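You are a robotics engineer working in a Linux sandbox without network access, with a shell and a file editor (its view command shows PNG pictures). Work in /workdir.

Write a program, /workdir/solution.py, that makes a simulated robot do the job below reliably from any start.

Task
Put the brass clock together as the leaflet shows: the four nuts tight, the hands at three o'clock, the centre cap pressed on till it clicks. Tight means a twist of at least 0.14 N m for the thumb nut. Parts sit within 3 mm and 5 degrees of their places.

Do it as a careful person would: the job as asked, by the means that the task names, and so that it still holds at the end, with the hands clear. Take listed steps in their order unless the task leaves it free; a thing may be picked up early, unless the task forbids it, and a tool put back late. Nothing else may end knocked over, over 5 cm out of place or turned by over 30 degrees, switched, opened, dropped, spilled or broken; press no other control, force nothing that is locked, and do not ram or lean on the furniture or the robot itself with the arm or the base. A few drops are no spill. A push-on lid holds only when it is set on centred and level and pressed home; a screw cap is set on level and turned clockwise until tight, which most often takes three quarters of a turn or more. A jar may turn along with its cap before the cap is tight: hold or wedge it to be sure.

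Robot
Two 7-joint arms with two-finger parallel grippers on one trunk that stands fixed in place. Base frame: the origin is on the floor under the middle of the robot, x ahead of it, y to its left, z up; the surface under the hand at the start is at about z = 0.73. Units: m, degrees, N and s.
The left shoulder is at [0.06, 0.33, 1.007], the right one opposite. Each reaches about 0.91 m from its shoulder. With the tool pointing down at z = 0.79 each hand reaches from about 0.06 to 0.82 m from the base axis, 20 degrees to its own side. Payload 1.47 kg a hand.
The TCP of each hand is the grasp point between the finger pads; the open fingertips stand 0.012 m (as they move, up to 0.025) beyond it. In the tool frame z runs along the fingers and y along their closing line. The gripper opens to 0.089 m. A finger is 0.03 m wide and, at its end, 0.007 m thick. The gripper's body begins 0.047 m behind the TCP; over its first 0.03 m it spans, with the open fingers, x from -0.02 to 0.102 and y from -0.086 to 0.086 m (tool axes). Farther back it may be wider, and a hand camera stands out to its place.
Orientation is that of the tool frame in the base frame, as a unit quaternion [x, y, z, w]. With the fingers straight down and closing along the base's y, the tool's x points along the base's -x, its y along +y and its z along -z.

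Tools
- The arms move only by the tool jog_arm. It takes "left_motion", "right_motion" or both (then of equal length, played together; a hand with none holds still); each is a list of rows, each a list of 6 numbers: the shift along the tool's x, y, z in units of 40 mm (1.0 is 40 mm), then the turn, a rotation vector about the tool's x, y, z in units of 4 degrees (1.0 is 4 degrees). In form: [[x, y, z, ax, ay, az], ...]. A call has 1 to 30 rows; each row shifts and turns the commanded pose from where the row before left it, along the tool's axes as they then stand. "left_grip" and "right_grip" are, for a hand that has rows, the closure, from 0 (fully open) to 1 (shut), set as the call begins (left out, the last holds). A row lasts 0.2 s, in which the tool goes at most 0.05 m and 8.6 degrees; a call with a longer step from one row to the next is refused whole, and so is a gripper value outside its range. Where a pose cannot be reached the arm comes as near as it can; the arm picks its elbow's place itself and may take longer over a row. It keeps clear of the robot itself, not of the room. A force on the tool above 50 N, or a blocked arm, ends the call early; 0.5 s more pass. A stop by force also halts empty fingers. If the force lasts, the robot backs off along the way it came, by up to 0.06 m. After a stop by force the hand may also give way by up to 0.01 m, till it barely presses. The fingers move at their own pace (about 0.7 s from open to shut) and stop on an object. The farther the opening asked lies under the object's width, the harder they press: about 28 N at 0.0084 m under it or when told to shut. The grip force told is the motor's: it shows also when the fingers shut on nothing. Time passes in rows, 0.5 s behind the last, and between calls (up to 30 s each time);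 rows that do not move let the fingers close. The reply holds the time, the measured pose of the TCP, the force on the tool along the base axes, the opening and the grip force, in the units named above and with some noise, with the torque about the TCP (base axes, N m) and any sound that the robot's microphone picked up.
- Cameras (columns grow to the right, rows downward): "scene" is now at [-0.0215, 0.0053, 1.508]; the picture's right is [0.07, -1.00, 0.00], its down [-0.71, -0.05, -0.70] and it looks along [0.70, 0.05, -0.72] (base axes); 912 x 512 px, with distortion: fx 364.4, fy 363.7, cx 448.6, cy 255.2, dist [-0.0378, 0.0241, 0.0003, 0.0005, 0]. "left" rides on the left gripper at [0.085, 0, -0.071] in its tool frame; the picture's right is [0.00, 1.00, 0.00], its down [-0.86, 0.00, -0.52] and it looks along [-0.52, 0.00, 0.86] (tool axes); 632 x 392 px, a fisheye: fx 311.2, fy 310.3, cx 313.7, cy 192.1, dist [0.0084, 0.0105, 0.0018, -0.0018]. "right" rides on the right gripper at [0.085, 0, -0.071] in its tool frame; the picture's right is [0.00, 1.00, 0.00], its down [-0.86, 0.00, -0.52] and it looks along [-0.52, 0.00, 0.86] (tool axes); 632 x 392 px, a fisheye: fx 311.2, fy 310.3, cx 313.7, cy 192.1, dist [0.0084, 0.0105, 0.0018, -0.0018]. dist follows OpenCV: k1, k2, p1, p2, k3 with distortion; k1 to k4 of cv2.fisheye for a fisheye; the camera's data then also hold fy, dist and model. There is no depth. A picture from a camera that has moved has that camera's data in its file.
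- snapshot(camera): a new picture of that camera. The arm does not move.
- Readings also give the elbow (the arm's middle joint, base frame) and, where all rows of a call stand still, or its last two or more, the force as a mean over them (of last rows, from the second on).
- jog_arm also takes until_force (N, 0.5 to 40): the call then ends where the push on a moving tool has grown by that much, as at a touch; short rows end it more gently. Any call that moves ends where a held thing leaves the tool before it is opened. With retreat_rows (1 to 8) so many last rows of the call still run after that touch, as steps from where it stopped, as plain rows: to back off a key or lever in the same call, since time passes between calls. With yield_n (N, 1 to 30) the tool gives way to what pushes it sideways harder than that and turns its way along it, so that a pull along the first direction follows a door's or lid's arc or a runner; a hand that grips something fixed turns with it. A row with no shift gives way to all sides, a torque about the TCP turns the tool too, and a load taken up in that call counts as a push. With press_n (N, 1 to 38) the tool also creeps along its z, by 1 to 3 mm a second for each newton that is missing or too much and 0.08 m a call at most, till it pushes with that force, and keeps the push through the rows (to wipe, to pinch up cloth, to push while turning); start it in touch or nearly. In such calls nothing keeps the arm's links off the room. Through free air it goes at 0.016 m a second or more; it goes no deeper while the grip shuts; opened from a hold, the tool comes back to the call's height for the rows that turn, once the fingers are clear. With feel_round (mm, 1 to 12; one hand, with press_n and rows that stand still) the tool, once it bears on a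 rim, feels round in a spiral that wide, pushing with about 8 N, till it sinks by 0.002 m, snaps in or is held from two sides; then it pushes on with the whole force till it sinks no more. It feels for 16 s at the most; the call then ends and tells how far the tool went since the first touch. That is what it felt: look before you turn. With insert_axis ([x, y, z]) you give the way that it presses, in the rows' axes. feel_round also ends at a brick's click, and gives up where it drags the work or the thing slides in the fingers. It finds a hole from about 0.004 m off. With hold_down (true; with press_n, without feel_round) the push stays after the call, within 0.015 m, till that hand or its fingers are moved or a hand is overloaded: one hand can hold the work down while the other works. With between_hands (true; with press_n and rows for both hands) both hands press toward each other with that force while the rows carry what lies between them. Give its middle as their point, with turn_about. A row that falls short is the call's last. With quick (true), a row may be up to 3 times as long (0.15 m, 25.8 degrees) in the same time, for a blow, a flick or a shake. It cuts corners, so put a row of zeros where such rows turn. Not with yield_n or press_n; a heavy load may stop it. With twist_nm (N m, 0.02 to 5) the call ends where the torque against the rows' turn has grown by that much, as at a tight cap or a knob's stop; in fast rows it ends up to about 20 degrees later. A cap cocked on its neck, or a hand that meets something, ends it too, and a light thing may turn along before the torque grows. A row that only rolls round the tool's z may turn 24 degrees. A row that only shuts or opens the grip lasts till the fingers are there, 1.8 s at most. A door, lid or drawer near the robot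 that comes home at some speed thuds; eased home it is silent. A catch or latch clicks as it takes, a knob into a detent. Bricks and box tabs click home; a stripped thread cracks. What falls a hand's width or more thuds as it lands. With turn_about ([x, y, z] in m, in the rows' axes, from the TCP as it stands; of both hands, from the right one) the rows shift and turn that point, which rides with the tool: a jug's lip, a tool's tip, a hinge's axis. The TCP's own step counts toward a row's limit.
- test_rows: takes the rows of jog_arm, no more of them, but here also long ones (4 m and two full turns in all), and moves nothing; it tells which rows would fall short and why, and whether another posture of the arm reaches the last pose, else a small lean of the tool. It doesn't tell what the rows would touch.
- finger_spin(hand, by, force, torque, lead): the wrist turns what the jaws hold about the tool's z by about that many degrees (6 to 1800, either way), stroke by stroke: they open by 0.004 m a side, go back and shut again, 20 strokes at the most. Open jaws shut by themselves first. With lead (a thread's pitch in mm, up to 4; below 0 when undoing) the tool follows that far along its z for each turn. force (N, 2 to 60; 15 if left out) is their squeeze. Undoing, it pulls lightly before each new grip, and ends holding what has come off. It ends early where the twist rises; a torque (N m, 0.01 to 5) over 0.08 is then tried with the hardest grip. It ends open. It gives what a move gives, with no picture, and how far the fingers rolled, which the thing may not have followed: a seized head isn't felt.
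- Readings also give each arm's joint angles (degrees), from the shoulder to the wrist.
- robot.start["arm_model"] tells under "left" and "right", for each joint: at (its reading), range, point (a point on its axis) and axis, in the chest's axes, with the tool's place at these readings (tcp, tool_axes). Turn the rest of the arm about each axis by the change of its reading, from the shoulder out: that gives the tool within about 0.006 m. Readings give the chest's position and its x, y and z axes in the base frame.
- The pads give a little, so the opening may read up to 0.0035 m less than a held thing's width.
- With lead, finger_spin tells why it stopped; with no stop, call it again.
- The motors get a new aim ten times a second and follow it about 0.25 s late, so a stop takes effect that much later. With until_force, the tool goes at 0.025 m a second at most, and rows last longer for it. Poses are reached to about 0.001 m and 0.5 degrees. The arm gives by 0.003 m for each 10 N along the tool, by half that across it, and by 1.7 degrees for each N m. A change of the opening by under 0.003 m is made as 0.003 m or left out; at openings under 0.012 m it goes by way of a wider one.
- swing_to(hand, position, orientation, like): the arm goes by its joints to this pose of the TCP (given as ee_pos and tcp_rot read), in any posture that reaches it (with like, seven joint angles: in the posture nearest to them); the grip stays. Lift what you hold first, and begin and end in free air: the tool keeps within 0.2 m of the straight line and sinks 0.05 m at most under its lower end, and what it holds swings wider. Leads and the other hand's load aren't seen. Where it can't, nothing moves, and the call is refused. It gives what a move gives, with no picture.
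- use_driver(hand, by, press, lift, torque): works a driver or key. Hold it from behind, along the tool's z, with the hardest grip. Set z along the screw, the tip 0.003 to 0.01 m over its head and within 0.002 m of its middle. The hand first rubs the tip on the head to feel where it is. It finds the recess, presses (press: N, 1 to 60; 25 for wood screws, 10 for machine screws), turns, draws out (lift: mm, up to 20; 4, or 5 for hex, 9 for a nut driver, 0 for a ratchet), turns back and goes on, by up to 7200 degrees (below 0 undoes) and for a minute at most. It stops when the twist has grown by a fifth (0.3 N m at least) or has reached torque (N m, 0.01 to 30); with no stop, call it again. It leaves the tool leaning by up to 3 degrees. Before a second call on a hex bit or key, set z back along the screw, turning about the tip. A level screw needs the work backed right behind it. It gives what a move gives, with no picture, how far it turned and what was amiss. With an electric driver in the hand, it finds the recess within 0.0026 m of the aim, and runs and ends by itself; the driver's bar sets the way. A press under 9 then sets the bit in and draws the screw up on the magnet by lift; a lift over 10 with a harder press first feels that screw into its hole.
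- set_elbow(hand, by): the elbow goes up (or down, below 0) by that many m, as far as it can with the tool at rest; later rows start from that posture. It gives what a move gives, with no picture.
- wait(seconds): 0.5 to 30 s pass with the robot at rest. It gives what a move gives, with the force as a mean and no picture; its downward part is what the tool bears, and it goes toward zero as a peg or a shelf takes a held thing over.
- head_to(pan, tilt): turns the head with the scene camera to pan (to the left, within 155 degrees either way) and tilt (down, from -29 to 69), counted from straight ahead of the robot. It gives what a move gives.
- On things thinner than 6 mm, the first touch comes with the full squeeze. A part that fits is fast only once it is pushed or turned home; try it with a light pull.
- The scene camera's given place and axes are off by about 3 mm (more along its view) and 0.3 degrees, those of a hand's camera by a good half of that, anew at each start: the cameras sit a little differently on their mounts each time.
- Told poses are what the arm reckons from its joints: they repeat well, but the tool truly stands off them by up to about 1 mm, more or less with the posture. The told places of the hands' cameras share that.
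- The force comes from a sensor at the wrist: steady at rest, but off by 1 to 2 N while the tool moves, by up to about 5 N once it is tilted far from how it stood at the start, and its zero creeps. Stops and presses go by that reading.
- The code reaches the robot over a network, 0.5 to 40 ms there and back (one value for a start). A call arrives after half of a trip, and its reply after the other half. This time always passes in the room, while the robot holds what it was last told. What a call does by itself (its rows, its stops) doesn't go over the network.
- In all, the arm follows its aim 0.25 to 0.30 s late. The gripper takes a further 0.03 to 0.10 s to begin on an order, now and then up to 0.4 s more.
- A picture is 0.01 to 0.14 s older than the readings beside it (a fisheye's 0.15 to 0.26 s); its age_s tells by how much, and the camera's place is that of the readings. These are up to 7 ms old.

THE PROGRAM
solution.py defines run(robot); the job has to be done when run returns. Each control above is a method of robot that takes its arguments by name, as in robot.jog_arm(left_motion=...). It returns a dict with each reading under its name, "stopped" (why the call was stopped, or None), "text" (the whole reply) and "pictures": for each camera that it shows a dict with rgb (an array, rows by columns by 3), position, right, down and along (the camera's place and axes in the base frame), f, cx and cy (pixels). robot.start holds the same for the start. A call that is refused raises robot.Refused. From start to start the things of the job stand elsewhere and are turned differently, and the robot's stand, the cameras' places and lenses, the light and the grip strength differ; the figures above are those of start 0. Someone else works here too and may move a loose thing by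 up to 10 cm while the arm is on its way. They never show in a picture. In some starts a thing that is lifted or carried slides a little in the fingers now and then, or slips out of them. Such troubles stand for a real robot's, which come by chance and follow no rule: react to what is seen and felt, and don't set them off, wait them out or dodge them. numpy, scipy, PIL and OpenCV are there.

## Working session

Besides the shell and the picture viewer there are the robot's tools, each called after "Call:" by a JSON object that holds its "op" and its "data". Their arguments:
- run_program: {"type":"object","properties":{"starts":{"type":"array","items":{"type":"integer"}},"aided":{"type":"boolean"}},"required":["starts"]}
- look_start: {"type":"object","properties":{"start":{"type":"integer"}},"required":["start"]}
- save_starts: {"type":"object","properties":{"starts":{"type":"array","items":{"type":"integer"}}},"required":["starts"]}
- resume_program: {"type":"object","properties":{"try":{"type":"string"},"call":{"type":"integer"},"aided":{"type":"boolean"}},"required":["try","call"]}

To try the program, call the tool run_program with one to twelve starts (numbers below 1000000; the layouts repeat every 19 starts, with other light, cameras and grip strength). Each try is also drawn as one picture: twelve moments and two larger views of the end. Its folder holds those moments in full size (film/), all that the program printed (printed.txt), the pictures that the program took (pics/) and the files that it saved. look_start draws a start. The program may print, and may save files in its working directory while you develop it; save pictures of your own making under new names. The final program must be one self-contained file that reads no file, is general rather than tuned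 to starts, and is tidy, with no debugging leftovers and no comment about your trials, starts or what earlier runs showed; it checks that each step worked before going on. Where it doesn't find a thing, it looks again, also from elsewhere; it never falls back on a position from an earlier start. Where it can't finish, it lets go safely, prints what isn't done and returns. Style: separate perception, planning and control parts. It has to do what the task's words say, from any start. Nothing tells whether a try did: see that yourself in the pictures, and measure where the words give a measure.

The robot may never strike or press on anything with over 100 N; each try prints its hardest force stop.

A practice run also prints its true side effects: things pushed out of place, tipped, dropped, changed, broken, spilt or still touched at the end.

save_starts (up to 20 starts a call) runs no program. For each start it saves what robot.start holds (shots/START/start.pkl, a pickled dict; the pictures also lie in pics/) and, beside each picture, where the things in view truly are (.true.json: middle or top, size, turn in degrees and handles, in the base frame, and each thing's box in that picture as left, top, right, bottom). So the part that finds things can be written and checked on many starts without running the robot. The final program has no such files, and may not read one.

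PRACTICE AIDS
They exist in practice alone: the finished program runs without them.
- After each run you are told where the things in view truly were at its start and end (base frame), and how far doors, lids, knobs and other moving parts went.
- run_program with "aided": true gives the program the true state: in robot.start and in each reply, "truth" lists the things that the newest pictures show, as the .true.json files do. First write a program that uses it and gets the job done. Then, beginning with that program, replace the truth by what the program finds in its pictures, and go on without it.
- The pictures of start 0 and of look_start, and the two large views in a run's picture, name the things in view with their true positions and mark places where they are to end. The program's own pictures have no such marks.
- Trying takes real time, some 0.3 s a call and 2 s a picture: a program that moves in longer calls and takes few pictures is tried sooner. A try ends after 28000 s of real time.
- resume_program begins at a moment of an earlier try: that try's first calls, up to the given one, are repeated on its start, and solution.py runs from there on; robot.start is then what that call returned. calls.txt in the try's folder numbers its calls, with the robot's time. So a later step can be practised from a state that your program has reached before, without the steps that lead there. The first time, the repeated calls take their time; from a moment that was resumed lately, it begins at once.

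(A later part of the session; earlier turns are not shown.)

```bash
cd /workdir && cat dev/src/c_kit.py
```

```text
# =============================================================================
# The kit.  The clock's frame: on the back plate's face at the centre pin,
# x toward twelve o'clock.  A part's frame: under its middle.
# =============================================================================

TABLE_Z = 730.0
JAW_ROOM = 7.0                    # by this much the jaws open wider than a part
TRAY_HEIGHT, BACK_HEIGHT, STAND_HEIGHT = 14.0, 16.0, 18.0

BARREL_PIN, MEDIUM_PIN, ESCAPE_PIN, ANCHOR_PIN = (-30.9, 17.55), (12.4, -29.9), (33.6, -9.6), (42.9, 22.0)
WHEEL_PINS = (BARREL_PIN, MEDIUM_PIN, ESCAPE_PIN, ANCHOR_PIN)
STUDS = ((62.0, 58.0), (62.0, -58.0), (-62.0, 58.0), (-62.0, -58.0))
DIAL_FEET = ((44.6, 4.0), (-15.2, 41.6), (-15.2, -41.4))
PIN_TIP, STUD_TIP, CENTRE_SHOULDER, CENTRE_TIP = 48.0, 56.0, 82.0, 90.0
THREAD_LENGTH, THREAD_PITCH = 6.4, 1.0

BACK_PLATE = Shape(
    Slab(union(oblong(0, 0, 75, 70, 10), disc(72.5, 0, 17)), 95, -6, 0, "top", 4.0),
    *(round_mark(radius, 0, *pin, kind=GOLD_LINE)
      for radius, pin in ((29.7, BARREL_PIN), (26.7, (0, 0)), (23.8, MEDIUM_PIN), (17.2, ESCAPE_PIN))),
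    Rod(2.75, 0, CENTRE_SHOULDER, show="sides"), Rod(1.4, CENTRE_SHOULDER, CENTRE_TIP),
    *(Rod(2.05, 0, PIN_TIP - 3, *pin, show="sides") for pin in WHEEL_PINS),
    *(solid for stud in STUDS for solid in (Rod(2.65, 0, 47, *stud, show="sides"), Rod(2.9, 47, 53, *stud, show=""),
                                            Rod(2.1, 53, STUD_TIP, *stud, show="top"))))


def arbor(bore, *solids, bare_from):
    """A wheel on its steel tube."""
    return Shape(Rod(4.55, 0, bare_from, show=""), Rod(4.55, bare_from, 44.9), round_mark(bore, 44.9), *solids)


def numerals(z):
    """The dial's hour ticks and the strokes of its numerals."""
    letters = {"I": [(0, 0)], "V": [(-2, 0), (2, 0)], "X": [(-2, 2), (2, -2)]}
    lines = []
    for hour, word in enumerate("XII I II III IIII V VI VII VIII IX X XI".split()):
        widths = np.array([2.45 if letter == "I" else 4.5 for letter in word])
        middles = np.cumsum(widths) - widths / 2 - widths.sum() / 2
        strokes = [stroke([50.2, 0, z], [52.6, 0, z], 2)]
        strokes += [stroke([48.1, -middle - top, z], [38.6, -middle - foot, z], 4)
                    for letter, middle in zip(word, middles) for top, foot in letters[letter]]
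        lines.append(Edges.joined(strokes).placed(upright(0, 0, 0, -30 * hour)))
    return Drawing(Edges.joined(lines))


def clock_hand(blade, length):
    return Shape(Rod(6.65, 0, 7.5, show="top"), round_mark(3.2, 7.5), round_mark(3.2, 0, facing=-1),
                 Slab(blade, length + 3, 0.4, 1.8, spacing=1.5))


BARREL = arbor(2.3, Rod(29.3, 3.8, 6.5, show="outline"), Rod(24.25, 6.5, 18.8, show="top"), bare_from=18.8)
LARGE_WHEEL = arbor(3.1, Slab(ring(21.5, 26.4), 30, 23, 24.8), Rod(7, 22, 25, show=""),
                    Rod(5.8, 3, 8, show=""), bare_from=25)
MEDIUM_WHEEL = arbor(2.3, Slab(ring(18.55, 23.4), 30, 28.8, 31), Rod(7, 28.5, 31.4, show=""),
                     Rod(6.3, 21.5, 27, show=""), bare_from=31.4)
ESCAPE_WHEEL = arbor(2.3, Slab(ring(11.8, 17.15), 22, 8.8, 12), Rod(6, 28, 33, show=""), bare_from=33)
ANCHOR = arbor(2.3, Slab(union(disc(0, 0, 6.2), disc(-12, 0, 5.75),
                               *(bar((3.2, 0), (11, 14.45 * side), 4.3) for side in (-1, 1)),
                               *(bar((11, 14.45 * side), (21.6, 19.4 * side), 4.3) for side in (-1, 1))),
                         30, 9.2, 12.2, spacing=1.5), bare_from=12.2)
HOUR_WHEEL = Shape(Rod(15.3, 3.7, 5.4, show="outline"), Rod(6.05, 0, 15.7), round_mark(3.15, 15.7),
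                   round_mark(3.15, 0, facing=-1))
PILLAR = Shape(Rod(7.85, 0, 4, show="outline"), Rod(5.6, 4, 42.5, show=""), Rod(7.1, 18, 28, show="sides"),
               Rod(8, 42.5, 45.9, show="top"), round_mark(3.1, 45.9))
NUT = Shape(Rod(6, 0, 3, show=""), Rod(10.25, 3, 12.7, show="top foot"), round_mark(3.1, 12.7),
            round_mark(3.1, 0, facing=-1))
HOUR_HAND = clock_hand(union(bar((0, 0), (25, 0), 2.5), kite(27.2, 5, 9.8, 4.8)), 38)
MINUTE_HAND = clock_hand(bar((0, 0), (48.4, 0), 2.1), 50)
CAP = Shape(Rod(6.9, 0, 11, show="top foot sides"), Rod(2.5, 11, 13, show=""))

FRONT_PLATE = Shape(
    Slab(cut(union(ring(38.7, 49.9), disc(0, 0, 11.05), disc(76, 0, 11.9), bar((45, 0), (76, 0), 9.5),
                   *(union(disc(x, y, 10.9), bar((0, 0), (x, y), 11.05), bar((0, 0), (x / 2, y / 2), 11.9))
                     for x, y in STUDS),
                   *(disc(*pin, 8.6) for pin in WHEEL_PINS), disc(26, -24, 10)),
             disc(0, 0, 3.4), *(disc(*stud, 3.2) for stud in STUDS), *(disc(*pin, 2.65) for pin in WHEEL_PINS),
             *(disc(*foot, 2.2) for foot in DIAL_FEET)),
         95, 0.3, 3),
    Rod(6.3, 3, 8, -16, -15, show=""))
DIAL = Shape(Slab(ring(34.8, 54.3), 60, 15.9, 17.5), numerals(17.5),
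             *(Rod(2.5, 0, 15.9, *foot, show="") for foot in DIAL_FEET))

WHEEL_SLOTS = ((-48.5, 87), (-48.5, 0.3), (44, 90), (44, -5), (44, -90), (-48.5, -79.5))
PILLAR_SLOTS = tuple((28, 112.5 - 45 * i) for i in range(4))
NUT_SLOTS = tuple((-30, 112.5 - 45 * i) for i in range(4))
HAND_SLOTS = ((-6.5, -71), (-6.5, -112))


def tray(half_x, half_y, pegs):
    return Shape(Slab(oblong(0, 0, half_x, half_y), half_y + 5, -TRAY_HEIGHT, 0, "top", 5.0),
                 *(Rod(2, 0, 11, *peg, show="") for peg in pegs))


WHEEL_TRAY = tray(85, 125, WHEEL_SLOTS)
FITTINGS_TRAY = tray(55, 135, PILLAR_SLOTS + HAND_SLOTS)
STAND = Shape(Slab(oblong(0, 0, 55, 60), 65, -STAND_HEIGHT, -8, "", 5.0))


@dataclass
class Grip:
    """Where the jaws may take a part, in its frame."""
    width: float
    height: float                 # of the middle of the band that is held
    depth: float                  # of the fingers' lowest corner under that
    spots: tuple = tuple((0.0, 0.0, yaw) for yaw in range(-180, 180, 15))
    leans: tuple = (0, 6, 12, 18, 24, 30)
    deeper: tuple = ()            # more depth for the first of the leans


@dataclass(eq=False)
class Thing:
    """Something on the bench.  It rides on its carrier: a tray, the clock, an arm, or None for the table."""
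    name: str
    shape: Shape
    carrier: object = None
    place: np.ndarray = None      # its pose in the carrier's frame
    keyed: bool = False           # whether its turn about the upright matters
    grip: Grip = None
    seat: np.ndarray = None       # its pose in the finished clock
    gates: tuple = ()             # heights over the seat at which it meets a pin's end or a hole
    handle: Grip = None           # where it is led, to turn it on its pin
    leeway: float = 4.5           # how far over its seat it may seem to be, and yet count as seated
    base: float = 0.0             # the height of its frame when it stands on the table
    core: float = 0.0             # how far round its middle it hides the table
    fallen: bool = False          # whether it has fallen over and is yet to be stood up
    origin: tuple = None          # the carrier and place that it was last taken from
    girth: float = 0.0            # its width where the jaws then took it
    clarity: float = 0.0          # the support with which it was then seen in them
    misses: list = field(default_factory=list)      # where it has since been sought in vain

    @property
    def pose(self):
        return self.place if self.carrier is None else self.carrier.pose @ self.place

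    @property
    def flat(self):
        """Whether it is so low that it may come down upside down, and hardly look it."""
        return self.shape.top < 20

    @property
    def release_opening(self):
        """How wide the jaws open to leave it; a tall part that has fallen may have been taken under its wheel."""
        if self.fallen:
            return (self.girth if self.flat else 2 * self.shape.radius) + JAW_ROOM
        return self.grip.width + JAW_ROOM

    def is_held_by(self, opening):
        """Whether jaws that stand this wide can be holding it."""
        return 0.7 * self.girth < opening < self.girth + 4

    def put(self, pose, carrier=None):
        self.carrier, self.place = carrier, squared_up(pose if carrier is None else inverse(carrier.pose) @ pose)


class Bench:
    """What is known of the things on the table."""

    def __init__(self):
        def loose(name, shape, base=0.0, **more):
            return Thing(name, shape, None, upright(0, 0, TABLE_Z + base), base=base, **more)

        def wheel(name, shape, slot, pin, band, gates=(PIN_TIP,)):
            return Thing(name, shape, self.wheel_tray, upright(*slot, 0), False, Grip(9, *band),
                         upright(*pin, 0), gates)

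        def hand(name, shape, slot, height, yaw, blade):
            return Thing(name, shape, self.fittings_tray, upright(*slot, 0), True,
                         Grip(14, 5, 3.2, ((0, 0, 0), (0, 0, 180))),
                         upright(0, 0, height, yaw), on_centre(height),
                         Grip(blade, 1.1, 1.6, ((33, 0, 0), (33, 0, 180)), (0,)))

        def on_centre(height):
            return CENTRE_TIP - height, CENTRE_SHOULDER - height

        self.wheel_tray = loose("wheel tray", WHEEL_TRAY, TRAY_HEIGHT, keyed=True, core=70)
        self.fittings_tray = loose("fittings tray", FITTINGS_TRAY, TRAY_HEIGHT, keyed=True, core=45)
        self.trays = [self.wheel_tray, self.fittings_tray]
        self.stand = loose("stand", STAND, STAND_HEIGHT, keyed=True)
        self.clock = loose("back plate", BACK_PLATE, BACK_HEIGHT, keyed=True, grip=Grip(5, 70, 12), core=42)
        self.anchor = Thing("anchor", ANCHOR, self.wheel_tray, upright(*WHEEL_SLOTS[0], 0, -90), True, Grip(9, 35, 10),
                            upright(*ANCHOR_PIN, 0, bearing(np.subtract(ESCAPE_PIN, ANCHOR_PIN))), (PIN_TIP,),
                            Grip(9, 40, 5, leans=(0, 12)))
        self.wheels = [self.anchor,
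                       wheel("escape wheel", ESCAPE_WHEEL, WHEEL_SLOTS[1], ESCAPE_PIN, (40, 5)),
                       wheel("barrel", BARREL, WHEEL_SLOTS[2], BARREL_PIN, (34, 11)),
                       wheel("large wheel", LARGE_WHEEL, WHEEL_SLOTS[3], (0, 0), (36, 8.5), on_centre(0)),
                       wheel("medium wheel", MEDIUM_WHEEL, WHEEL_SLOTS[4], MEDIUM_PIN, (39.5, 6))]
        self.pillars = [Thing(f"pillar {i + 1}", PILLAR, self.fittings_tray, upright(*PILLAR_SLOTS[i], 0), False,
                              Grip(15.4, 38, 14), upright(*stud, 0), (STUD_TIP, 49)) for i, stud in enumerate(STUDS)]
        spoke = bearing(STUDS[0])
        self.front = Thing("front plate", FRONT_PLATE, None, self.stand.pose, True,
                           Grip(11.6, 1.5, 4.5, ((*16.8 * heading(spoke)[:2], spoke),), (25, 29, 33)),
                           upright(0, 0, 46), (*on_centre(46), STUD_TIP - 46, 6, PIN_TIP - 46), leeway=1.5)
        self.nuts = [Thing(f"nut {i + 1}", NUT, self.fittings_tray, upright(*NUT_SLOTS[i], 0), False, Grip(22, 8.3, 4),
                           upright(*stud, 49), (THREAD_LENGTH + 2, THREAD_LENGTH)) for i, stud in enumerate(STUDS)]
        rim = tuple((*43.2 * heading(at)[:2], at + side) for at in range(0, 360, 15) for side in (-90, 90))
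        self.dial = loose("dial", DIAL, keyed=True,
                          grip=Grip(21.4, 16.7, 4.5, rim, (0, 6, 12, 24, 30, 36), (0, 2.5, 5.2)),
                          seat=upright(0, 0, 44.5), gates=(4.5,))
        self.hour_wheel = Thing("hour wheel", HOUR_WHEEL, self.wheel_tray, upright(*WHEEL_SLOTS[5], 0), False,
                                Grip(12, 11.5, 4.8), upright(0, 0, 49), on_centre(49))
        self.hands = [hand("hour hand", HOUR_HAND, HAND_SLOTS[0], 65, -90, 9.7),
                      hand("minute hand", MINUTE_HAND, HAND_SLOTS[1], 73, 0, 2.1)]
        self.cap = loose("cap", CAP, grip=Grip(14, 6.5, 4), seat=upright(0, 0, 81), gates=on_centre(81)[:1])
        self.parts = [*self.wheels, *self.pillars, self.front, *self.nuts, self.dial, self.hour_wheel,
                      *self.hands, self.cap]
        self.things = [*self.trays, self.clock, self.stand, *self.parts]
        self.tops = [*self.trays, self.clock]
        self.may_topple = [part for part in self.parts if part is not self.front]
        self.table = None

    def seat_of(self, part):
        return self.clock.pose @ part.seat

    def riders(self, carrier):
        return [thing for thing in self.things if thing.carrier is carrier]

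    def level_at(self, points, inset=0.0):
        """The height of the table under the points, or of the tray or back plate that they lie `inset` within."""
        return np.max([TABLE_Z + top.base * (top.shape.solids[0].figure(apply(inverse(top.pose), points)) < -inset)
                       for top in self.tops], axis=0)

    def depth_of(self, shape, pose):
        """How far a shape at that pose would reach into the level under it."""
        cloud = apply(pose, shape.cloud)
        return float(np.max(self.level_at(cloud, 3.0) - cloud[:, 2]))

    def fitted(self, but=()):
        """(shape, pose) of the parts on the clock."""
        return [(part.shape, part.pose) for part in self.riders(self.clock) if part not in but]

    def surroundings(self, thing):
        """(shape, pose) of the things that may hide a piece of this one."""
        return self.near(thing.pose[:3, 3], thing.shape.radius + 40, but=[thing, thing.carrier, self.stand])

    def near(self, point, radius, but=()):
        """(shape, pose) of the things that come within the radius of the point, seen from above."""
        return [(thing.shape, thing.pose) for thing in self.things
                if thing not in but and norm(thing.pose[:2, 3] - point[:2]) < radius + thing.shape.radius]


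# -----------------------------------------------------------------------------
# The gripper, in the tool's frame
# -----------------------------------------------------------------------------

FULL_OPENING = 88.9
PAD_WIDTH = 30.0


def fingertip(opening):
    """How far the fingertips stand beyond the TCP."""
    return float(np.interp(opening, [0, 10, 16, 22, 31, 44.5, 65, 89],
                           [24.5, 25.4, 25.4, 25.2, 24.9, 23.9, 20.3, 12.5]))


def gripper_boxes(opening):
    """Boxes, as rows of lowest and highest corner, that hold the gripper."""
    inner, tip = opening / 2, fingertip(opening)
    finger = [[[-15, inner, tip - 40], [15, inner + 7, tip]],
              [[-8, inner + 7, tip - 40], [8, inner + 13, tip - 9]],
              [[-14, inner + 3, tip - 54], [14, inner + 20, tip - 38]],
              [[-14, min(inner + 4, 22), -47], [14, inner + 20, tip - 54]],
              [[-8, inner + 20, tip - 62], [8, inner + 34, tip - 46]],
              [[-8, inner + 20, -78], [8, min(inner + 54, 87), tip - 55]]]
    mirrored = [[[x0, -y1, z0], [x1, -y0, z1]] for (x0, y0, z0), (x1, y1, z1) in finger]
    body = [[[-22, -54, -75], [26, 54, -46]], [[-58, -54, -200], [36, 54, -72]], [[-60, -60, -330], [60, 60, -200]]]
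    camera = [[[60, -25, -120], [103, 25, -50]]]
    return np.array(finger + mirrored + body + camera, float)


def overhang(tool):
    """How far the gripper reaches below the TCP."""
    return -float((gripper_boxes(16) * tool[2, :3]).min(1).sum(1).min())


def clearance(tool, opening, points):
    """The least distance, up to 8, from the gripper to the points."""
    (low, high), local = gripper_boxes(opening).swapaxes(0, 1), apply(inverse(tool), points)
    local = local[np.all((local > low.min(0) - 8) & (local < high.max(0) + 8), axis=1), None]
    return float(norm(np.maximum(np.maximum(low - local, local - high), 0)).min(initial=8))
```

```bash
cd /workdir && cat dev/src/d_perception.py
```

```text
# =============================================================================
# Perception
# =============================================================================

BENCH_MIDDLE, BENCH_RADIUS = np.array([700.0, 20.0]), 560.0
HOLE_CONTRAST, NUMERAL_CONTRAST = 0.1, 0.015          # the least by which these marks stand out where they are


def told_pose(picture):
    axes = Rotation.from_matrix(np.c_[picture["right"], picture["down"], picture["along"]]).as_matrix()
    return frame(axes, 1000 * np.array(picture["position"]))


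class View:
    """A hand camera's picture.  `mount` is the camera's told pose on the tool; `fix` corrects it."""

    def __init__(self, picture, tool, mount, fix, opening):
        self.tool, self.told, self.fix, self.opening = tool, tool @ mount, fix, opening
        self.rgb, self.load = picture["rgb"], None
        self.focal = np.array([picture["f"], picture["fy"]])
        self.middle = np.array([picture["cx"], picture["cy"]])
        self.distortion = np.r_[np.array(picture["dist"])[::-1], 1.0]
        self.boxes = gripper_boxes(opening)[:12]
        self.smooth = cv2.GaussianBlur(self.rgb.astype(np.float32), (0, 0), 0.6)
        self.smooth *= 110 / max(np.percentile(self.smooth[::4, ::4].mean(2), 75), 20)
        red, green, blue = cv2.split(np.log(self.smooth + 12))
        self.cues = cv2.merge([(red + green + blue) / 3, 1.5 * (red - green), red - blue])

    @property
    def pose(self):
        return self.told @ self.fix

    @property
    def eye(self):
        return self.pose[:3, 3]

    def shadeless(self):
        """The view with its gleams and shadows toned down."""
        view, colours = copy(self), self.smooth + 12
        view.smooth = colours * (122 / colours.mean(2, keepdims=True)) ** 0.6
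        view.cues, view.load = self.cues * np.float32([0.4, 1, 1]), None
        return view

    def project(self, points):
        local = apply(inverse(self.pose), points)
        off_axis = np.maximum(norm(local[..., :2]), 1e-9)
        angle = np.arctan2(off_axis, local[..., 2])
        scale = angle * np.polyval(self.distortion, angle ** 2) / off_axis
        return local[..., :2] * scale[..., None] * self.focal + self.middle

    def shows(self, points, margin=0.8):
        """Which points lie in the picture and not behind the hand's own fingers."""
        pixels = self.project(points)
        inside = np.all((pixels > 5) & (pixels < np.array(self.rgb.shape[1::-1]) - 6), axis=-1)
        inside &= norm(pixels - self.middle) < 325
        eye = apply(inverse(self.tool), self.eye)
        span = apply(inverse(self.tool), points) - eye
        span = np.where(np.abs(span) < 1e-6, 1e-6, span)
        for low, high in self.boxes:
            first, second = (low - margin - eye) / span, (high + margin - eye) / span
            enter, leave = np.minimum(first, second).max(-1), np.maximum(first, second).min(-1)
            inside &= (enter > leave) | (enter > 1)
        return inside


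def sample(image, pixels):
    pixels = pixels.astype(np.float32)
    return cv2.remap(image, pixels[..., 0], pixels[..., 1], cv2.INTER_CUBIC, borderMode=cv2.BORDER_REPLICATE)


def visible_edges(view, shape, pose, others=()):
    """The shape's edges that the view shows, past the fingers and the other (shape, pose) pairs."""
    edges = shape.edges(apply(inverse(pose), view.eye)).placed(pose)
    edges = edges.only(view.shows(edges.points))
    if view.load is not None and view.load[0] is not shape:
        others = [*others, (view.load[0], view.tool @ view.load[1])]
    for other, other_pose in others:
        back = inverse(other_pose)
        edges = edges.only(~other.hides(apply(back, edges.points), apply(back, view.eye), 1.2))
    return edges


@dataclass
class Matches:
    """For each model point: its edge's normal in the picture and how far along it a real edge lies."""
    pixels: np.ndarray
    normal: np.ndarray
    offset: np.ndarray
    strength: np.ndarray
    found: np.ndarray


def match_edges(view, edges, reach):
    pixels = view.project(edges.points)
    along = view.project(edges.points + 0.1 * edges.along) - pixels
    along /= np.maximum(norm(along), 1e-9)[:, None]
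    normal = np.c_[along[:, 1], -along[:, 0]]
    if not len(pixels):
        return Matches(pixels, normal, np.zeros(0), np.zeros(0), np.zeros(0, bool))
    steps = np.arange(-reach - 2, reach + 2.01, 0.25)
    line = pixels[:, None] + steps[:, None] * normal[:, None]
    profile = sum(sample(view.smooth, line + side * along[:, None]) for side in (-0.9, 0, 0.9)) / 3
    change = norm(profile[:, 9:-3] - profile[:, 3:-9])
    gold = profile[..., 0] + profile[..., 1] - profile[..., 2]
    ridge = 2 * gold[:, 6:-6] - gold[:, :-12] - gold[:, 12:]
    response, steps = np.where(edges.kind[:, None] == STEP, change, edges.kind[:, None] * ridge), steps[6:-6]
    before, peak, after = response[:, :-2], response[:, 1:-1], response[:, 2:]
    nearness = np.exp(-0.5 * (steps[1:-1] / (0.7 * reach)) ** 2)
    merit = np.where((peak >= before) & (peak > after), np.sqrt(np.maximum(peak, 0)) * nearness, 0)
    pick = np.arange(len(pixels)), merit.argmax(1)
    bend = np.minimum(before[pick] - 2 * peak[pick] + after[pick], -1e-6)
    offset = steps[1:-1][pick[1]] + 0.125 * np.clip((before[pick] - after[pick]) / bend, -1, 1)
    return Matches(pixels, normal, offset, peak[pick], (merit[pick] > 0) & (peak[pick] > 7))


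@dataclass
class Fit:
    """A pose, the share of the model's visible edges that the pictures bear out, and their number."""
    pose: np.ndarray
    support: float
    count: int


def support_of(shape, pose, views, others=()):
    matches = [match_edges(view, visible_edges(view, shape, pose, others), 2.0) for view in views]
    good = np.concatenate([m.found & (np.abs(m.offset) < 0.9) for m in matches])
    return Fit(pose, float(good.sum() / max(len(good), 25)), len(good))


def edge_weights(matches, reach):
    return (matches.found * np.clip(matches.strength / 30, 0.2, 1)
            / (1 + (matches.offset / (0.6 * reach - 0.4)) ** 2) ** 2)


def refine(shape, pose, views, freedom, others=(), about=None, reaches=(4, 2.5, 1.5)):
    """Fits the shape's edges to the views.

    `freedom` tells how far (three shifts, three turns, in the frame `about`)
    the true pose is likely to lie from the given one.
    """
    prior = squared_up(pose)
    about = prior if about is None else squared_up(about)
    step, stiffness = np.zeros(6), np.diag(1 / np.maximum(freedom, 1e-3) ** 2)
    for reach in reaches:
        pose, seen = nudged(prior, step, about), []
        probes = [nudged(prior, step + probe, about) for probe in 0.01 * np.eye(6)]
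        for view in views:
            own = visible_edges(view, shape, pose, others).placed(inverse(pose))
            pixels = view.project(apply(pose, own.points))
            seen.append((view, own,
                         np.stack([view.project(apply(probe, own.points)) - pixels for probe in probes], 1) / 0.01))
        for _ in range(5):
            normal_matrix, pull = stiffness.copy(), -stiffness @ step
            for view, own, motion in seen:
                matches = match_edges(view, own.placed(nudged(prior, step, about)), reach)
                slopes, weights = np.sum(motion * matches.normal[:, None], 2), edge_weights(matches, reach) / 0.7 ** 2
                normal_matrix += slopes.T @ (weights[:, None] * slopes)
                pull += slopes.T @ (weights * matches.offset)
            change = np.linalg.solve(normal_matrix, pull)
            step = step + change
            if np.abs(change).max() < 0.015 * reach:
                break
    return support_of(shape, nudged(prior, step, about), views, others)


def direction_map(views, centre, z, ticks):
    """The pictures' edges as they would lie on a level plane: doubled direction, strength up to 1."""
    points = np.stack(np.meshgrid(centre[0] + ticks, centre[1] + ticks, [z], indexing="ij"), -1)[:, :, 0]
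    cell = ticks[1] - ticks[0]
    total, weights = np.zeros(points.shape[:2], np.complex64), np.full(points.shape[:2], 1e-9, np.float32)
    for view in views:
        distance = norm(points[::4, ::4] - view.eye)
        weight = view.shows(points[::4, ::4], 2.0) * (200 / distance) ** 4
        if not weight.any():
            continue
        blur = max(0.5, 0.5 * cell * view.focal[0] / distance.min())
        cues = sample(cv2.GaussianBlur(view.cues, (0, 0), blur), view.project(points))
        cues = cv2.GaussianBlur(cues, (0, 0), 0.7)
        slope = np.gradient(cues, axis=0) + 1j * np.gradient(cues, axis=1)
        direction = (slope * slope).sum(2)
        weight = cv2.resize(weight.astype(np.float32), total.shape)
        total += weight * direction / (np.abs(direction) + 0.035 ** 2)
        weights += weight
    return total / weights


def search(shape, stances, views, centre, span, cell, allowed=None, layer=1.0):
    """Slides the shape over the pictures in each of the stances, which are poses about `centre`.

    Gives the best pose for each, with its score from 0 to 1; the highest first.
    """
    eye = min((view.eye for view in views), key=lambda eye: norm(eye - centre))
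    radius = int(max(norm(apply(stance, shape.cloud)[:, :2]).max() for stance in stances) / cell) + 3
    half = int(span / cell) + 1
    size = cv2.getOptimalDFTSize(2 * (radius + half) + 1)
    ticks = (np.arange(size) - radius - half) * cell
    shifts = np.stack(np.meshgrid(*[ticks[radius:radius + 2 * half + 1]] * 2, [0.0], indexing="ij"), -1)[:, :, 0]
    barred = norm(shifts) > span + cell
    if allowed is not None:
        barred |= ~allowed(centre + shifts)
    if barred.all():
        return [(upright(*centre), -1.0)]
    spectra, found = {}, []
    for pose in (shifted(stance, centre) for stance in stances):
        edges = shape.edges(apply(inverse(pose), eye)).placed(pose)
        edges = edges.only((np.abs(edges.along[:, 2]) < 0.97) & (edges.kind == STEP))
        cells = np.round((edges.points[:, :2] - centre[:2]) / cell).astype(int) + radius
        wanted = np.exp(2j * np.angle(np.cross(edges.along, eye - edges.points) @ [1, 1j, 0]))
        levels, total = layer * np.round(edges.points[:, 2] / layer), 0
        for level in np.unique(levels):
            if level not in spectra:
                spectra[level] = fft.fft2(direction_map(views, centre, level, ticks))
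            stencil = np.zeros((size, size), np.complex64)
            np.add.at(stencil, tuple(cells[levels == level].T), wanted[levels == level])
            total = total + spectra[level] * np.conj(fft.fft2(stencil))
        scores = np.where(barred, -1, fft.ifft2(total).real[:2 * half + 1, :2 * half + 1] / len(levels))
        peak = np.unravel_index(scores.argmax(), scores.shape)
        found.append((shifted(pose, shifts[peak]), float(scores[peak])))
    return sorted(found, key=lambda entry: -entry[1])


def calibrate(views, thing):
    """The correction of the camera's told pose that makes several views of one level thing agree."""
    def unpack(values):
        return frame(turn(values[3:6]), values[:3]), upright(*values[6:8], thing.pose[2, 3], values[8])

    def errors(values):
        fix, pose = unpack(values)
        misses = [values[:3] / 2.0, values[3:6] / 0.2]
        for view, own, matches in seen:
            view.fix = fix
            moved = np.sum((view.project(apply(pose, own)) - matches.pixels) * matches.normal, 1)
            misses.append((moved - matches.offset) * np.sqrt(edge_weights(matches, reach)) / 0.7)
        return np.concatenate(misses)

    poses = [refine(thing.shape, sight(thing, view, 15).pose, [view], [3, 3, 3, 0.3, 0.3, 1]).pose for view in views]
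    values = np.r_[np.zeros(6), poses[0][:2, 3], yaw_of(poses[0])]
    for reach in (2, 2, 1.5, 1.5):
        seen = []
        for view, pose in zip(views, poses):
            edges = visible_edges(view, thing.shape, pose)
            seen.append((view, apply(inverse(pose), edges.points), match_edges(view, edges, reach)))
        values = least_squares(errors, values, max_nfev=6).x
        fix, pose = unpack(values)
        poses = [pose] * len(views)
        for view in views:
            view.fix = fix
    return fix, [support_of(thing.shape, pose, [view]) for view in views]


def best_turn(view, cue, pose, marks):
    """The turn of the pose about its axis that lays the marks where the cue is highest, and how it stands out."""
    poses = [pose @ upright(0, 0, 0, yaw) for yaw in np.arange(0, 360, 0.75)]
    points = np.array([apply(turned, marks) for turned in poses])
    seen = view.shows(points)
    scores = (sample(cue, view.project(points)) * seen).sum(1) / (seen.sum(1) + 1)
    return poses[scores.argmax()], float(scores.max() - np.median(scores))


def read_dial(view, pose):
    """The dial's pose, turned till its numerals lie on the dark strokes in the picture, and how clear they are."""
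    darkness = np.clip(cv2.morphologyEx(view.cues[..., 0], cv2.MORPH_BLACKHAT, np.ones((5, 5))), 0, 0.5)
    strokes = DIAL.edges(1e4 * UP)
    return best_turn(view, darkness, pose, strokes.points[strokes.kind == DARK_LINE])


def level_freedom(thing, height=0.7):
    return np.array([4, 4, height, 0, 0, 4 * thing.keyed])


def sight(thing, view, span, others=()):
    """Looks in one close view for a thing near where it is thought to be."""
    expected = thing.pose
    if thing.fallen:
        return refine(thing.shape.lying, expected, [view.shadeless()], [2, 2, 0.2, 0.2, 0.2, 3], others,
                      upright(*thing.shape.middle(expected)), (3, 2, 1.5))
    unmoved = refine(thing.shape, expected, [view], level_freedom(thing, 0.3), others)
    cell = max(0.5, span / 60, thing.shape.radius / 90)
    yaws = [yaw_of(expected)]
    if thing.keyed and thing.shape is not DIAL:
        step = np.degrees(1.5 * cell / thing.shape.radius)
        yaws = yaws + np.arange(-1, 1.001, 1 / np.ceil(min(span, 60) / step)) * min(span, 60)
    pose, _ = search(thing.shape, [upright(0, 0, 0, yaw) for yaw in yaws], [view], expected[:3, 3], span, cell)[0]
    if thing.shape is DIAL:
        pose, _ = read_dial(view, refine(DIAL, pose, [view], [4, 4, 0.3, 0, 0, 0], others).pose)
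    moved = refine(thing.shape, pose, [view], level_freedom(thing, 0.3), others)
    return moved if moved.support > unmoved.support + 0.05 else unmoved


def sight_turn(part, view, others):
    """Measures the turn of a part that sits on its pin."""
    fits = [refine(part.shape, part.pose @ upright(0, 0, 0, yaw), [view], [0.4, 0.4, 0.4, 0, 0, 4], others,
                   reaches=(3, 1.5))
            for yaw in sorted(range(-48, 49, 4), key=abs)]
    return max(fits, key=lambda fit: round(fit.support, 1))


def sight_in_jaws(part, view):
    """The pose of a held part, which may have slid down, swung between the pads or turned on its own axis."""
    def fit_from(aside, sunk, swing, twist=0):
        start = nudged(expected @ upright(0, 0, 0, twist), [aside, 0, -sunk, 0, swing, 0], pads)
        return refine(part.shape, start, [view], [1.5 if wide else 0.3, 0.3, 2, 0.5, 3, part.keyed], about=pads,
                      reaches=(3, 1.5))

    def change_of(fit):
        return inverse(pads) @ fit.pose @ inverse(expected) @ pads

    def merit(fit):
        change = change_of(fit)
        return (fit.support - abs(change[0, 3]) / 40 - abs(change[2, 3]) / 200
                - norm(turn_vector(change) / [150, 150, 500]))

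    pads, expected = upright(*apply(view.tool, [0, 0, 18]), bearing(view.tool[:3, 0])), view.tool @ part.place
    wide = part.shape.radius > 52
    fits = [fit_from(0, 0, 0)]
    if fits[0].support < 0.85 * part.clarity:
        fits += [fit_from(*start) for start in product((0, -4, 4) if wide else (0,), range(-3, 16, 3), (0, -8, 8))]
        if part.handle is not None:
            fits += [fit_from(0, sunk, 0, twist) for sunk in (0, 3) for twist in range(-40, 41, 5)]
    best, unmoved = max(fits, key=merit), support_of(part.shape, expected, [view])
    change = change_of(best)
    note("  hold", "%.2f" % best.support, "unmoved %.2f ref %.2f" % (unmoved.support, part.clarity), best.count, change[:3, 3], turn_vector(change))  #dev
    slid = norm(change[:3, 3]) > 1.3 or norm(turn_vector(change)) * min(part.shape.radius + part.shape.top, 90) > 120
    return best if slid and best.support > unmoved.support + 0.1 else unmoved


def sight_on_seat(part, view, others):
    """Measures how a part sits that has been set on its pin: its height above all."""
    fits = [refine(part.shape, shifted(part.pose, rise * UP), [view], [0.3, 0.3, 3, 0, 0, 4 * part.keyed], others)
            for rise in (0, *part.gates)]
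    return max(fits, key=lambda fit: fit.support + 0.1 * (fit is fits[0]))


def locate(thing, riders, views, centre, span, allowed):
    """Looks for a loose thing, at any turn, on the level of `centre` and within `span` of it."""
    cell = 3.0 if thing.shape.radius > 52 else 1.0
    by_outline = thing.keyed and thing.shape is not DIAL
    yaws = np.arange(-180, 180, np.degrees(1.7 * cell / thing.shape.radius)) if by_outline else [0.0]
    pose, score = search(thing.shape, [upright(0, 0, 0, yaw) for yaw in yaws], views, centre, span, cell, allowed)[0]
    if score <= 0:
        return Fit(pose, 0.0, 0)
    cloud = apply(pose, thing.shape.cloud)
    view = max(views, key=lambda view: view.shows(cloud).mean() / norm(view.eye - pose[:3, 3]))
    if thing.shape is DIAL:
        pose, _ = read_dial(view, refine(DIAL, pose, [view], [4, 4, 0.3, 0, 0, 0]).pose)
    best, best_merit = None, -1.0
    for yaw in (0, 90, 180, 270) if by_outline else (0,):
        turned = pose @ upright(0, 0, 0, yaw)
        others = [(rider.shape, turned @ rider.place) for rider in riders]
        fit = refine(thing.shape, turned, [view], level_freedom(thing, 0.3), others, reaches=(6, 3, 2))
        loads = [refine(rider.shape, fit.pose @ rider.place, [view], [1.5, 1.5, 0, 0, 0, 0], reaches=(2.5,)).support
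                 for rider in riders]
        merit = fit.support + sum(loads) / max(len(loads), 1)
        if merit > best_merit:
            best, best_merit = fit, merit
    return best


def refine_fallen(part, pose, views, others, reaches=(3, 2, 1.5)):
    about = pose @ upright(0, 0, part.shape.top / 2)
    return refine(part.shape.lying, pose, views, [3, 3, 3, 8, 8, 15 * part.keyed], others, about, reaches)


def locate_fallen(part, views, centre, span, allowed, others):
    """Looks for a part that lies at any tilt on the level of `centre`, within `span` of it.  Gives the likely fits."""
    by_outline, cell = part.keyed and part.shape is not DIAL, 3.0 if part.shape is DIAL else 1.5
    tilts = part.shape.stable_tilts() if by_outline else [turn([0, tilt, 0]) for tilt in range(0, 181, 15)]
    stances = [part.shape.resting(turn(yaw * UP) @ tilt) for tilt in tilts
               for yaw in range(0, 360, 10 if by_outline or not part.flat else 20)]
    kinds, fits = Counter(), []
    for pose, score in search(part.shape.lying, stances, views, centre, span, cell, allowed, 2 * cell):
        kind = (*np.round(part.shape.middle(pose)[:2] / 25), round(tilt_of(pose) / 15))
        kinds[kind] += 1
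        if kinds[kind] <= 2 and len(fits) < 30 and score > 0:
            fits.append(refine_fallen(part, pose, views, others, (5, 3, 2, 1.5)))
    return [fit for fit in fits if tilt_of(fit.pose) < 160 or part.flat]


def likeliest_fallen(bench, part, fits, views, others):
    """The best of the fits, once the first few have been tried again from round about."""
    def merit(fit):
        off_level = max(0.0, abs(bench.depth_of(part.shape, fit.pose) - 0.5) - 1.5)
        return fit.support * min(1.0, 2 * fit.count / most) - off_level / 30 + 0.03 * (tilt_of(fit.pose) < 8)

    most = max(1, *(fit.count for fit in fits))
    leaders = [fit.pose for fit in sorted(fits, key=merit)[-3:]]
    starts = [shifted(pose, 2.5 * heading(angle)) for pose in leaders for angle in range(0, 360, 60)]
    starts += [part.shape.turned_over(pose) for pose in leaders if part.flat]
    return max(fits + [refine_fallen(part, start, views, others) for start in starts], key=merit)


def hole_contrast(pose, views):
    """How much darker the cap's underside would be in its middle than round it; None where no view shows that side."""
    points = apply(pose, np.r_[circle(0, 0, 0, 0.9)[0], circle(0, 0, 0, 4.2)[0]])
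    contrasts, weights = [], []
    for view in views:
        facing = (pose[:3, 3] - view.eye) @ pose[:3, 2] / norm(pose[:3, 3] - view.eye)
        if facing > 0.2 and view.shows(points).all():
            light = sample(view.cues[..., 0], view.project(points)[None])[0]
            contrasts.append(np.percentile(light[14:], 25) - light[:14].min())
            weights.append(facing ** 2)
    return np.average(contrasts, weights=weights) if weights else None


def right_way_round(part, pose, views, others):
    """Tells the ends of a fallen part apart where their outlines are alike, and gives its pose by that."""
    poses = [pose, part.shape.turned_over(pose)]
    if part.shape is PILLAR and tilt_of(pose) > 60:
        # It falls away from its foot.
        return min(pose, pose @ frame(turn([0, 180, 0]), PILLAR.top * UP), key=partial(gap, part.misses[0]))
    if part.shape is CAP:
        note("  holes", *[hole_contrast(pose, views) for pose in poses])  #dev
        return max(poses, key=lambda pose: hole_contrast(pose, views) or HOLE_CONTRAST)
    if part.shape is DIAL:
        view = max(views, key=lambda view: view.shows(apply(pose, DIAL.cloud)).mean())
        face_down, face_up = sorted(poses, key=lambda pose: (view.eye - pose[:3, 3]) @ pose[:3, 2])
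        face_up, clearness = read_dial(view, face_up)
        note("  numerals", clearness)  #dev
        if clearness > NUMERAL_CONTRAST:
            return face_up
        feet = [(*foot, z) for foot in DIAL_FEET for z in (0, 3, 6, 9, 12)]
        return refine_fallen(part, best_turn(view, view.cues[..., 2], face_down, feet)[0], views, others).pose
    return pose


class TableTop:
    """The table as the views show it, by its tint."""
    CELL = 4.0

    def __init__(self, views):
        ticks = np.arange(-BENCH_RADIUS, BENCH_RADIUS, self.CELL)
        points = np.stack(np.meshgrid(BENCH_MIDDLE[0] + ticks, BENCH_MIDDLE[1] + ticks, [TABLE_Z],
                                      indexing="ij"), -1)[:, :, 0]
        middle = norm((points[..., :2] - BENCH_MIDDLE) / [170, 500]) < 1
        bare = np.zeros(middle.shape, np.uint8)
        for view in views:
            seen = view.shows(points, 3.0)
            redness = sample(cv2.GaussianBlur(view.cues[..., 1], (0, 0), 1.5), view.project(points))
            green, wood = np.percentile(redness[seen & middle], [25, 85])
            bare |= seen & (redness < green + 0.28 * (wood - green))
        bare = cv2.morphologyEx(bare, cv2.MORPH_OPEN, np.ones((3, 3)))
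        outline = max(cv2.findContours(bare, cv2.RETR_EXTERNAL, cv2.CHAIN_APPROX_SIMPLE)[0], key=cv2.contourArea)
        top = cv2.fillConvexPoly(np.zeros_like(bare), cv2.convexHull(outline), 1)
        self.maps = [cv2.distanceTransform(np.pad(area, 1), cv2.DIST_L2, 5)[1:-1, 1:-1] * self.CELL
                     for area in (top, top & bare, top & ~bare)]

    def look_up(self, which, points):
        cells = np.round((points[..., :2] - BENCH_MIDDLE + BENCH_RADIUS) / self.CELL).astype(int)
        cells = np.clip(cells, 0, len(self.maps[which]) - 1)
        return self.maps[which][cells[..., 0], cells[..., 1]]

    def from_edge(self, points):
        """How far the points lie inside the table's edge."""
        return self.look_up(0, points)

    def room(self, points):
        """How far round the points the table is bare."""
        return self.look_up(1, points)

    def cover(self, points):
        """How far round the points the table is covered."""
        return self.look_up(2, points)


def free_places(table, sought, taken, tray=None):
    """A test for the points, on the table or on a tray, where the thing sought may stand clear of the points taken."""
    covered = cKDTree(np.concatenate([np.zeros((1, 2)), *taken]))

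    def allowed(points):
        if tray is None:
            free = (table.from_edge(points) > 4) & (table.cover(points) >= sought.core)
        else:
            free = tray.shape.solids[0].figure(apply(inverse(tray.pose), points)) < 0
        free[free] = covered.query(points[free][:, :2], distance_upper_bound=8)[0] > 7
        return free
    return allowed
```

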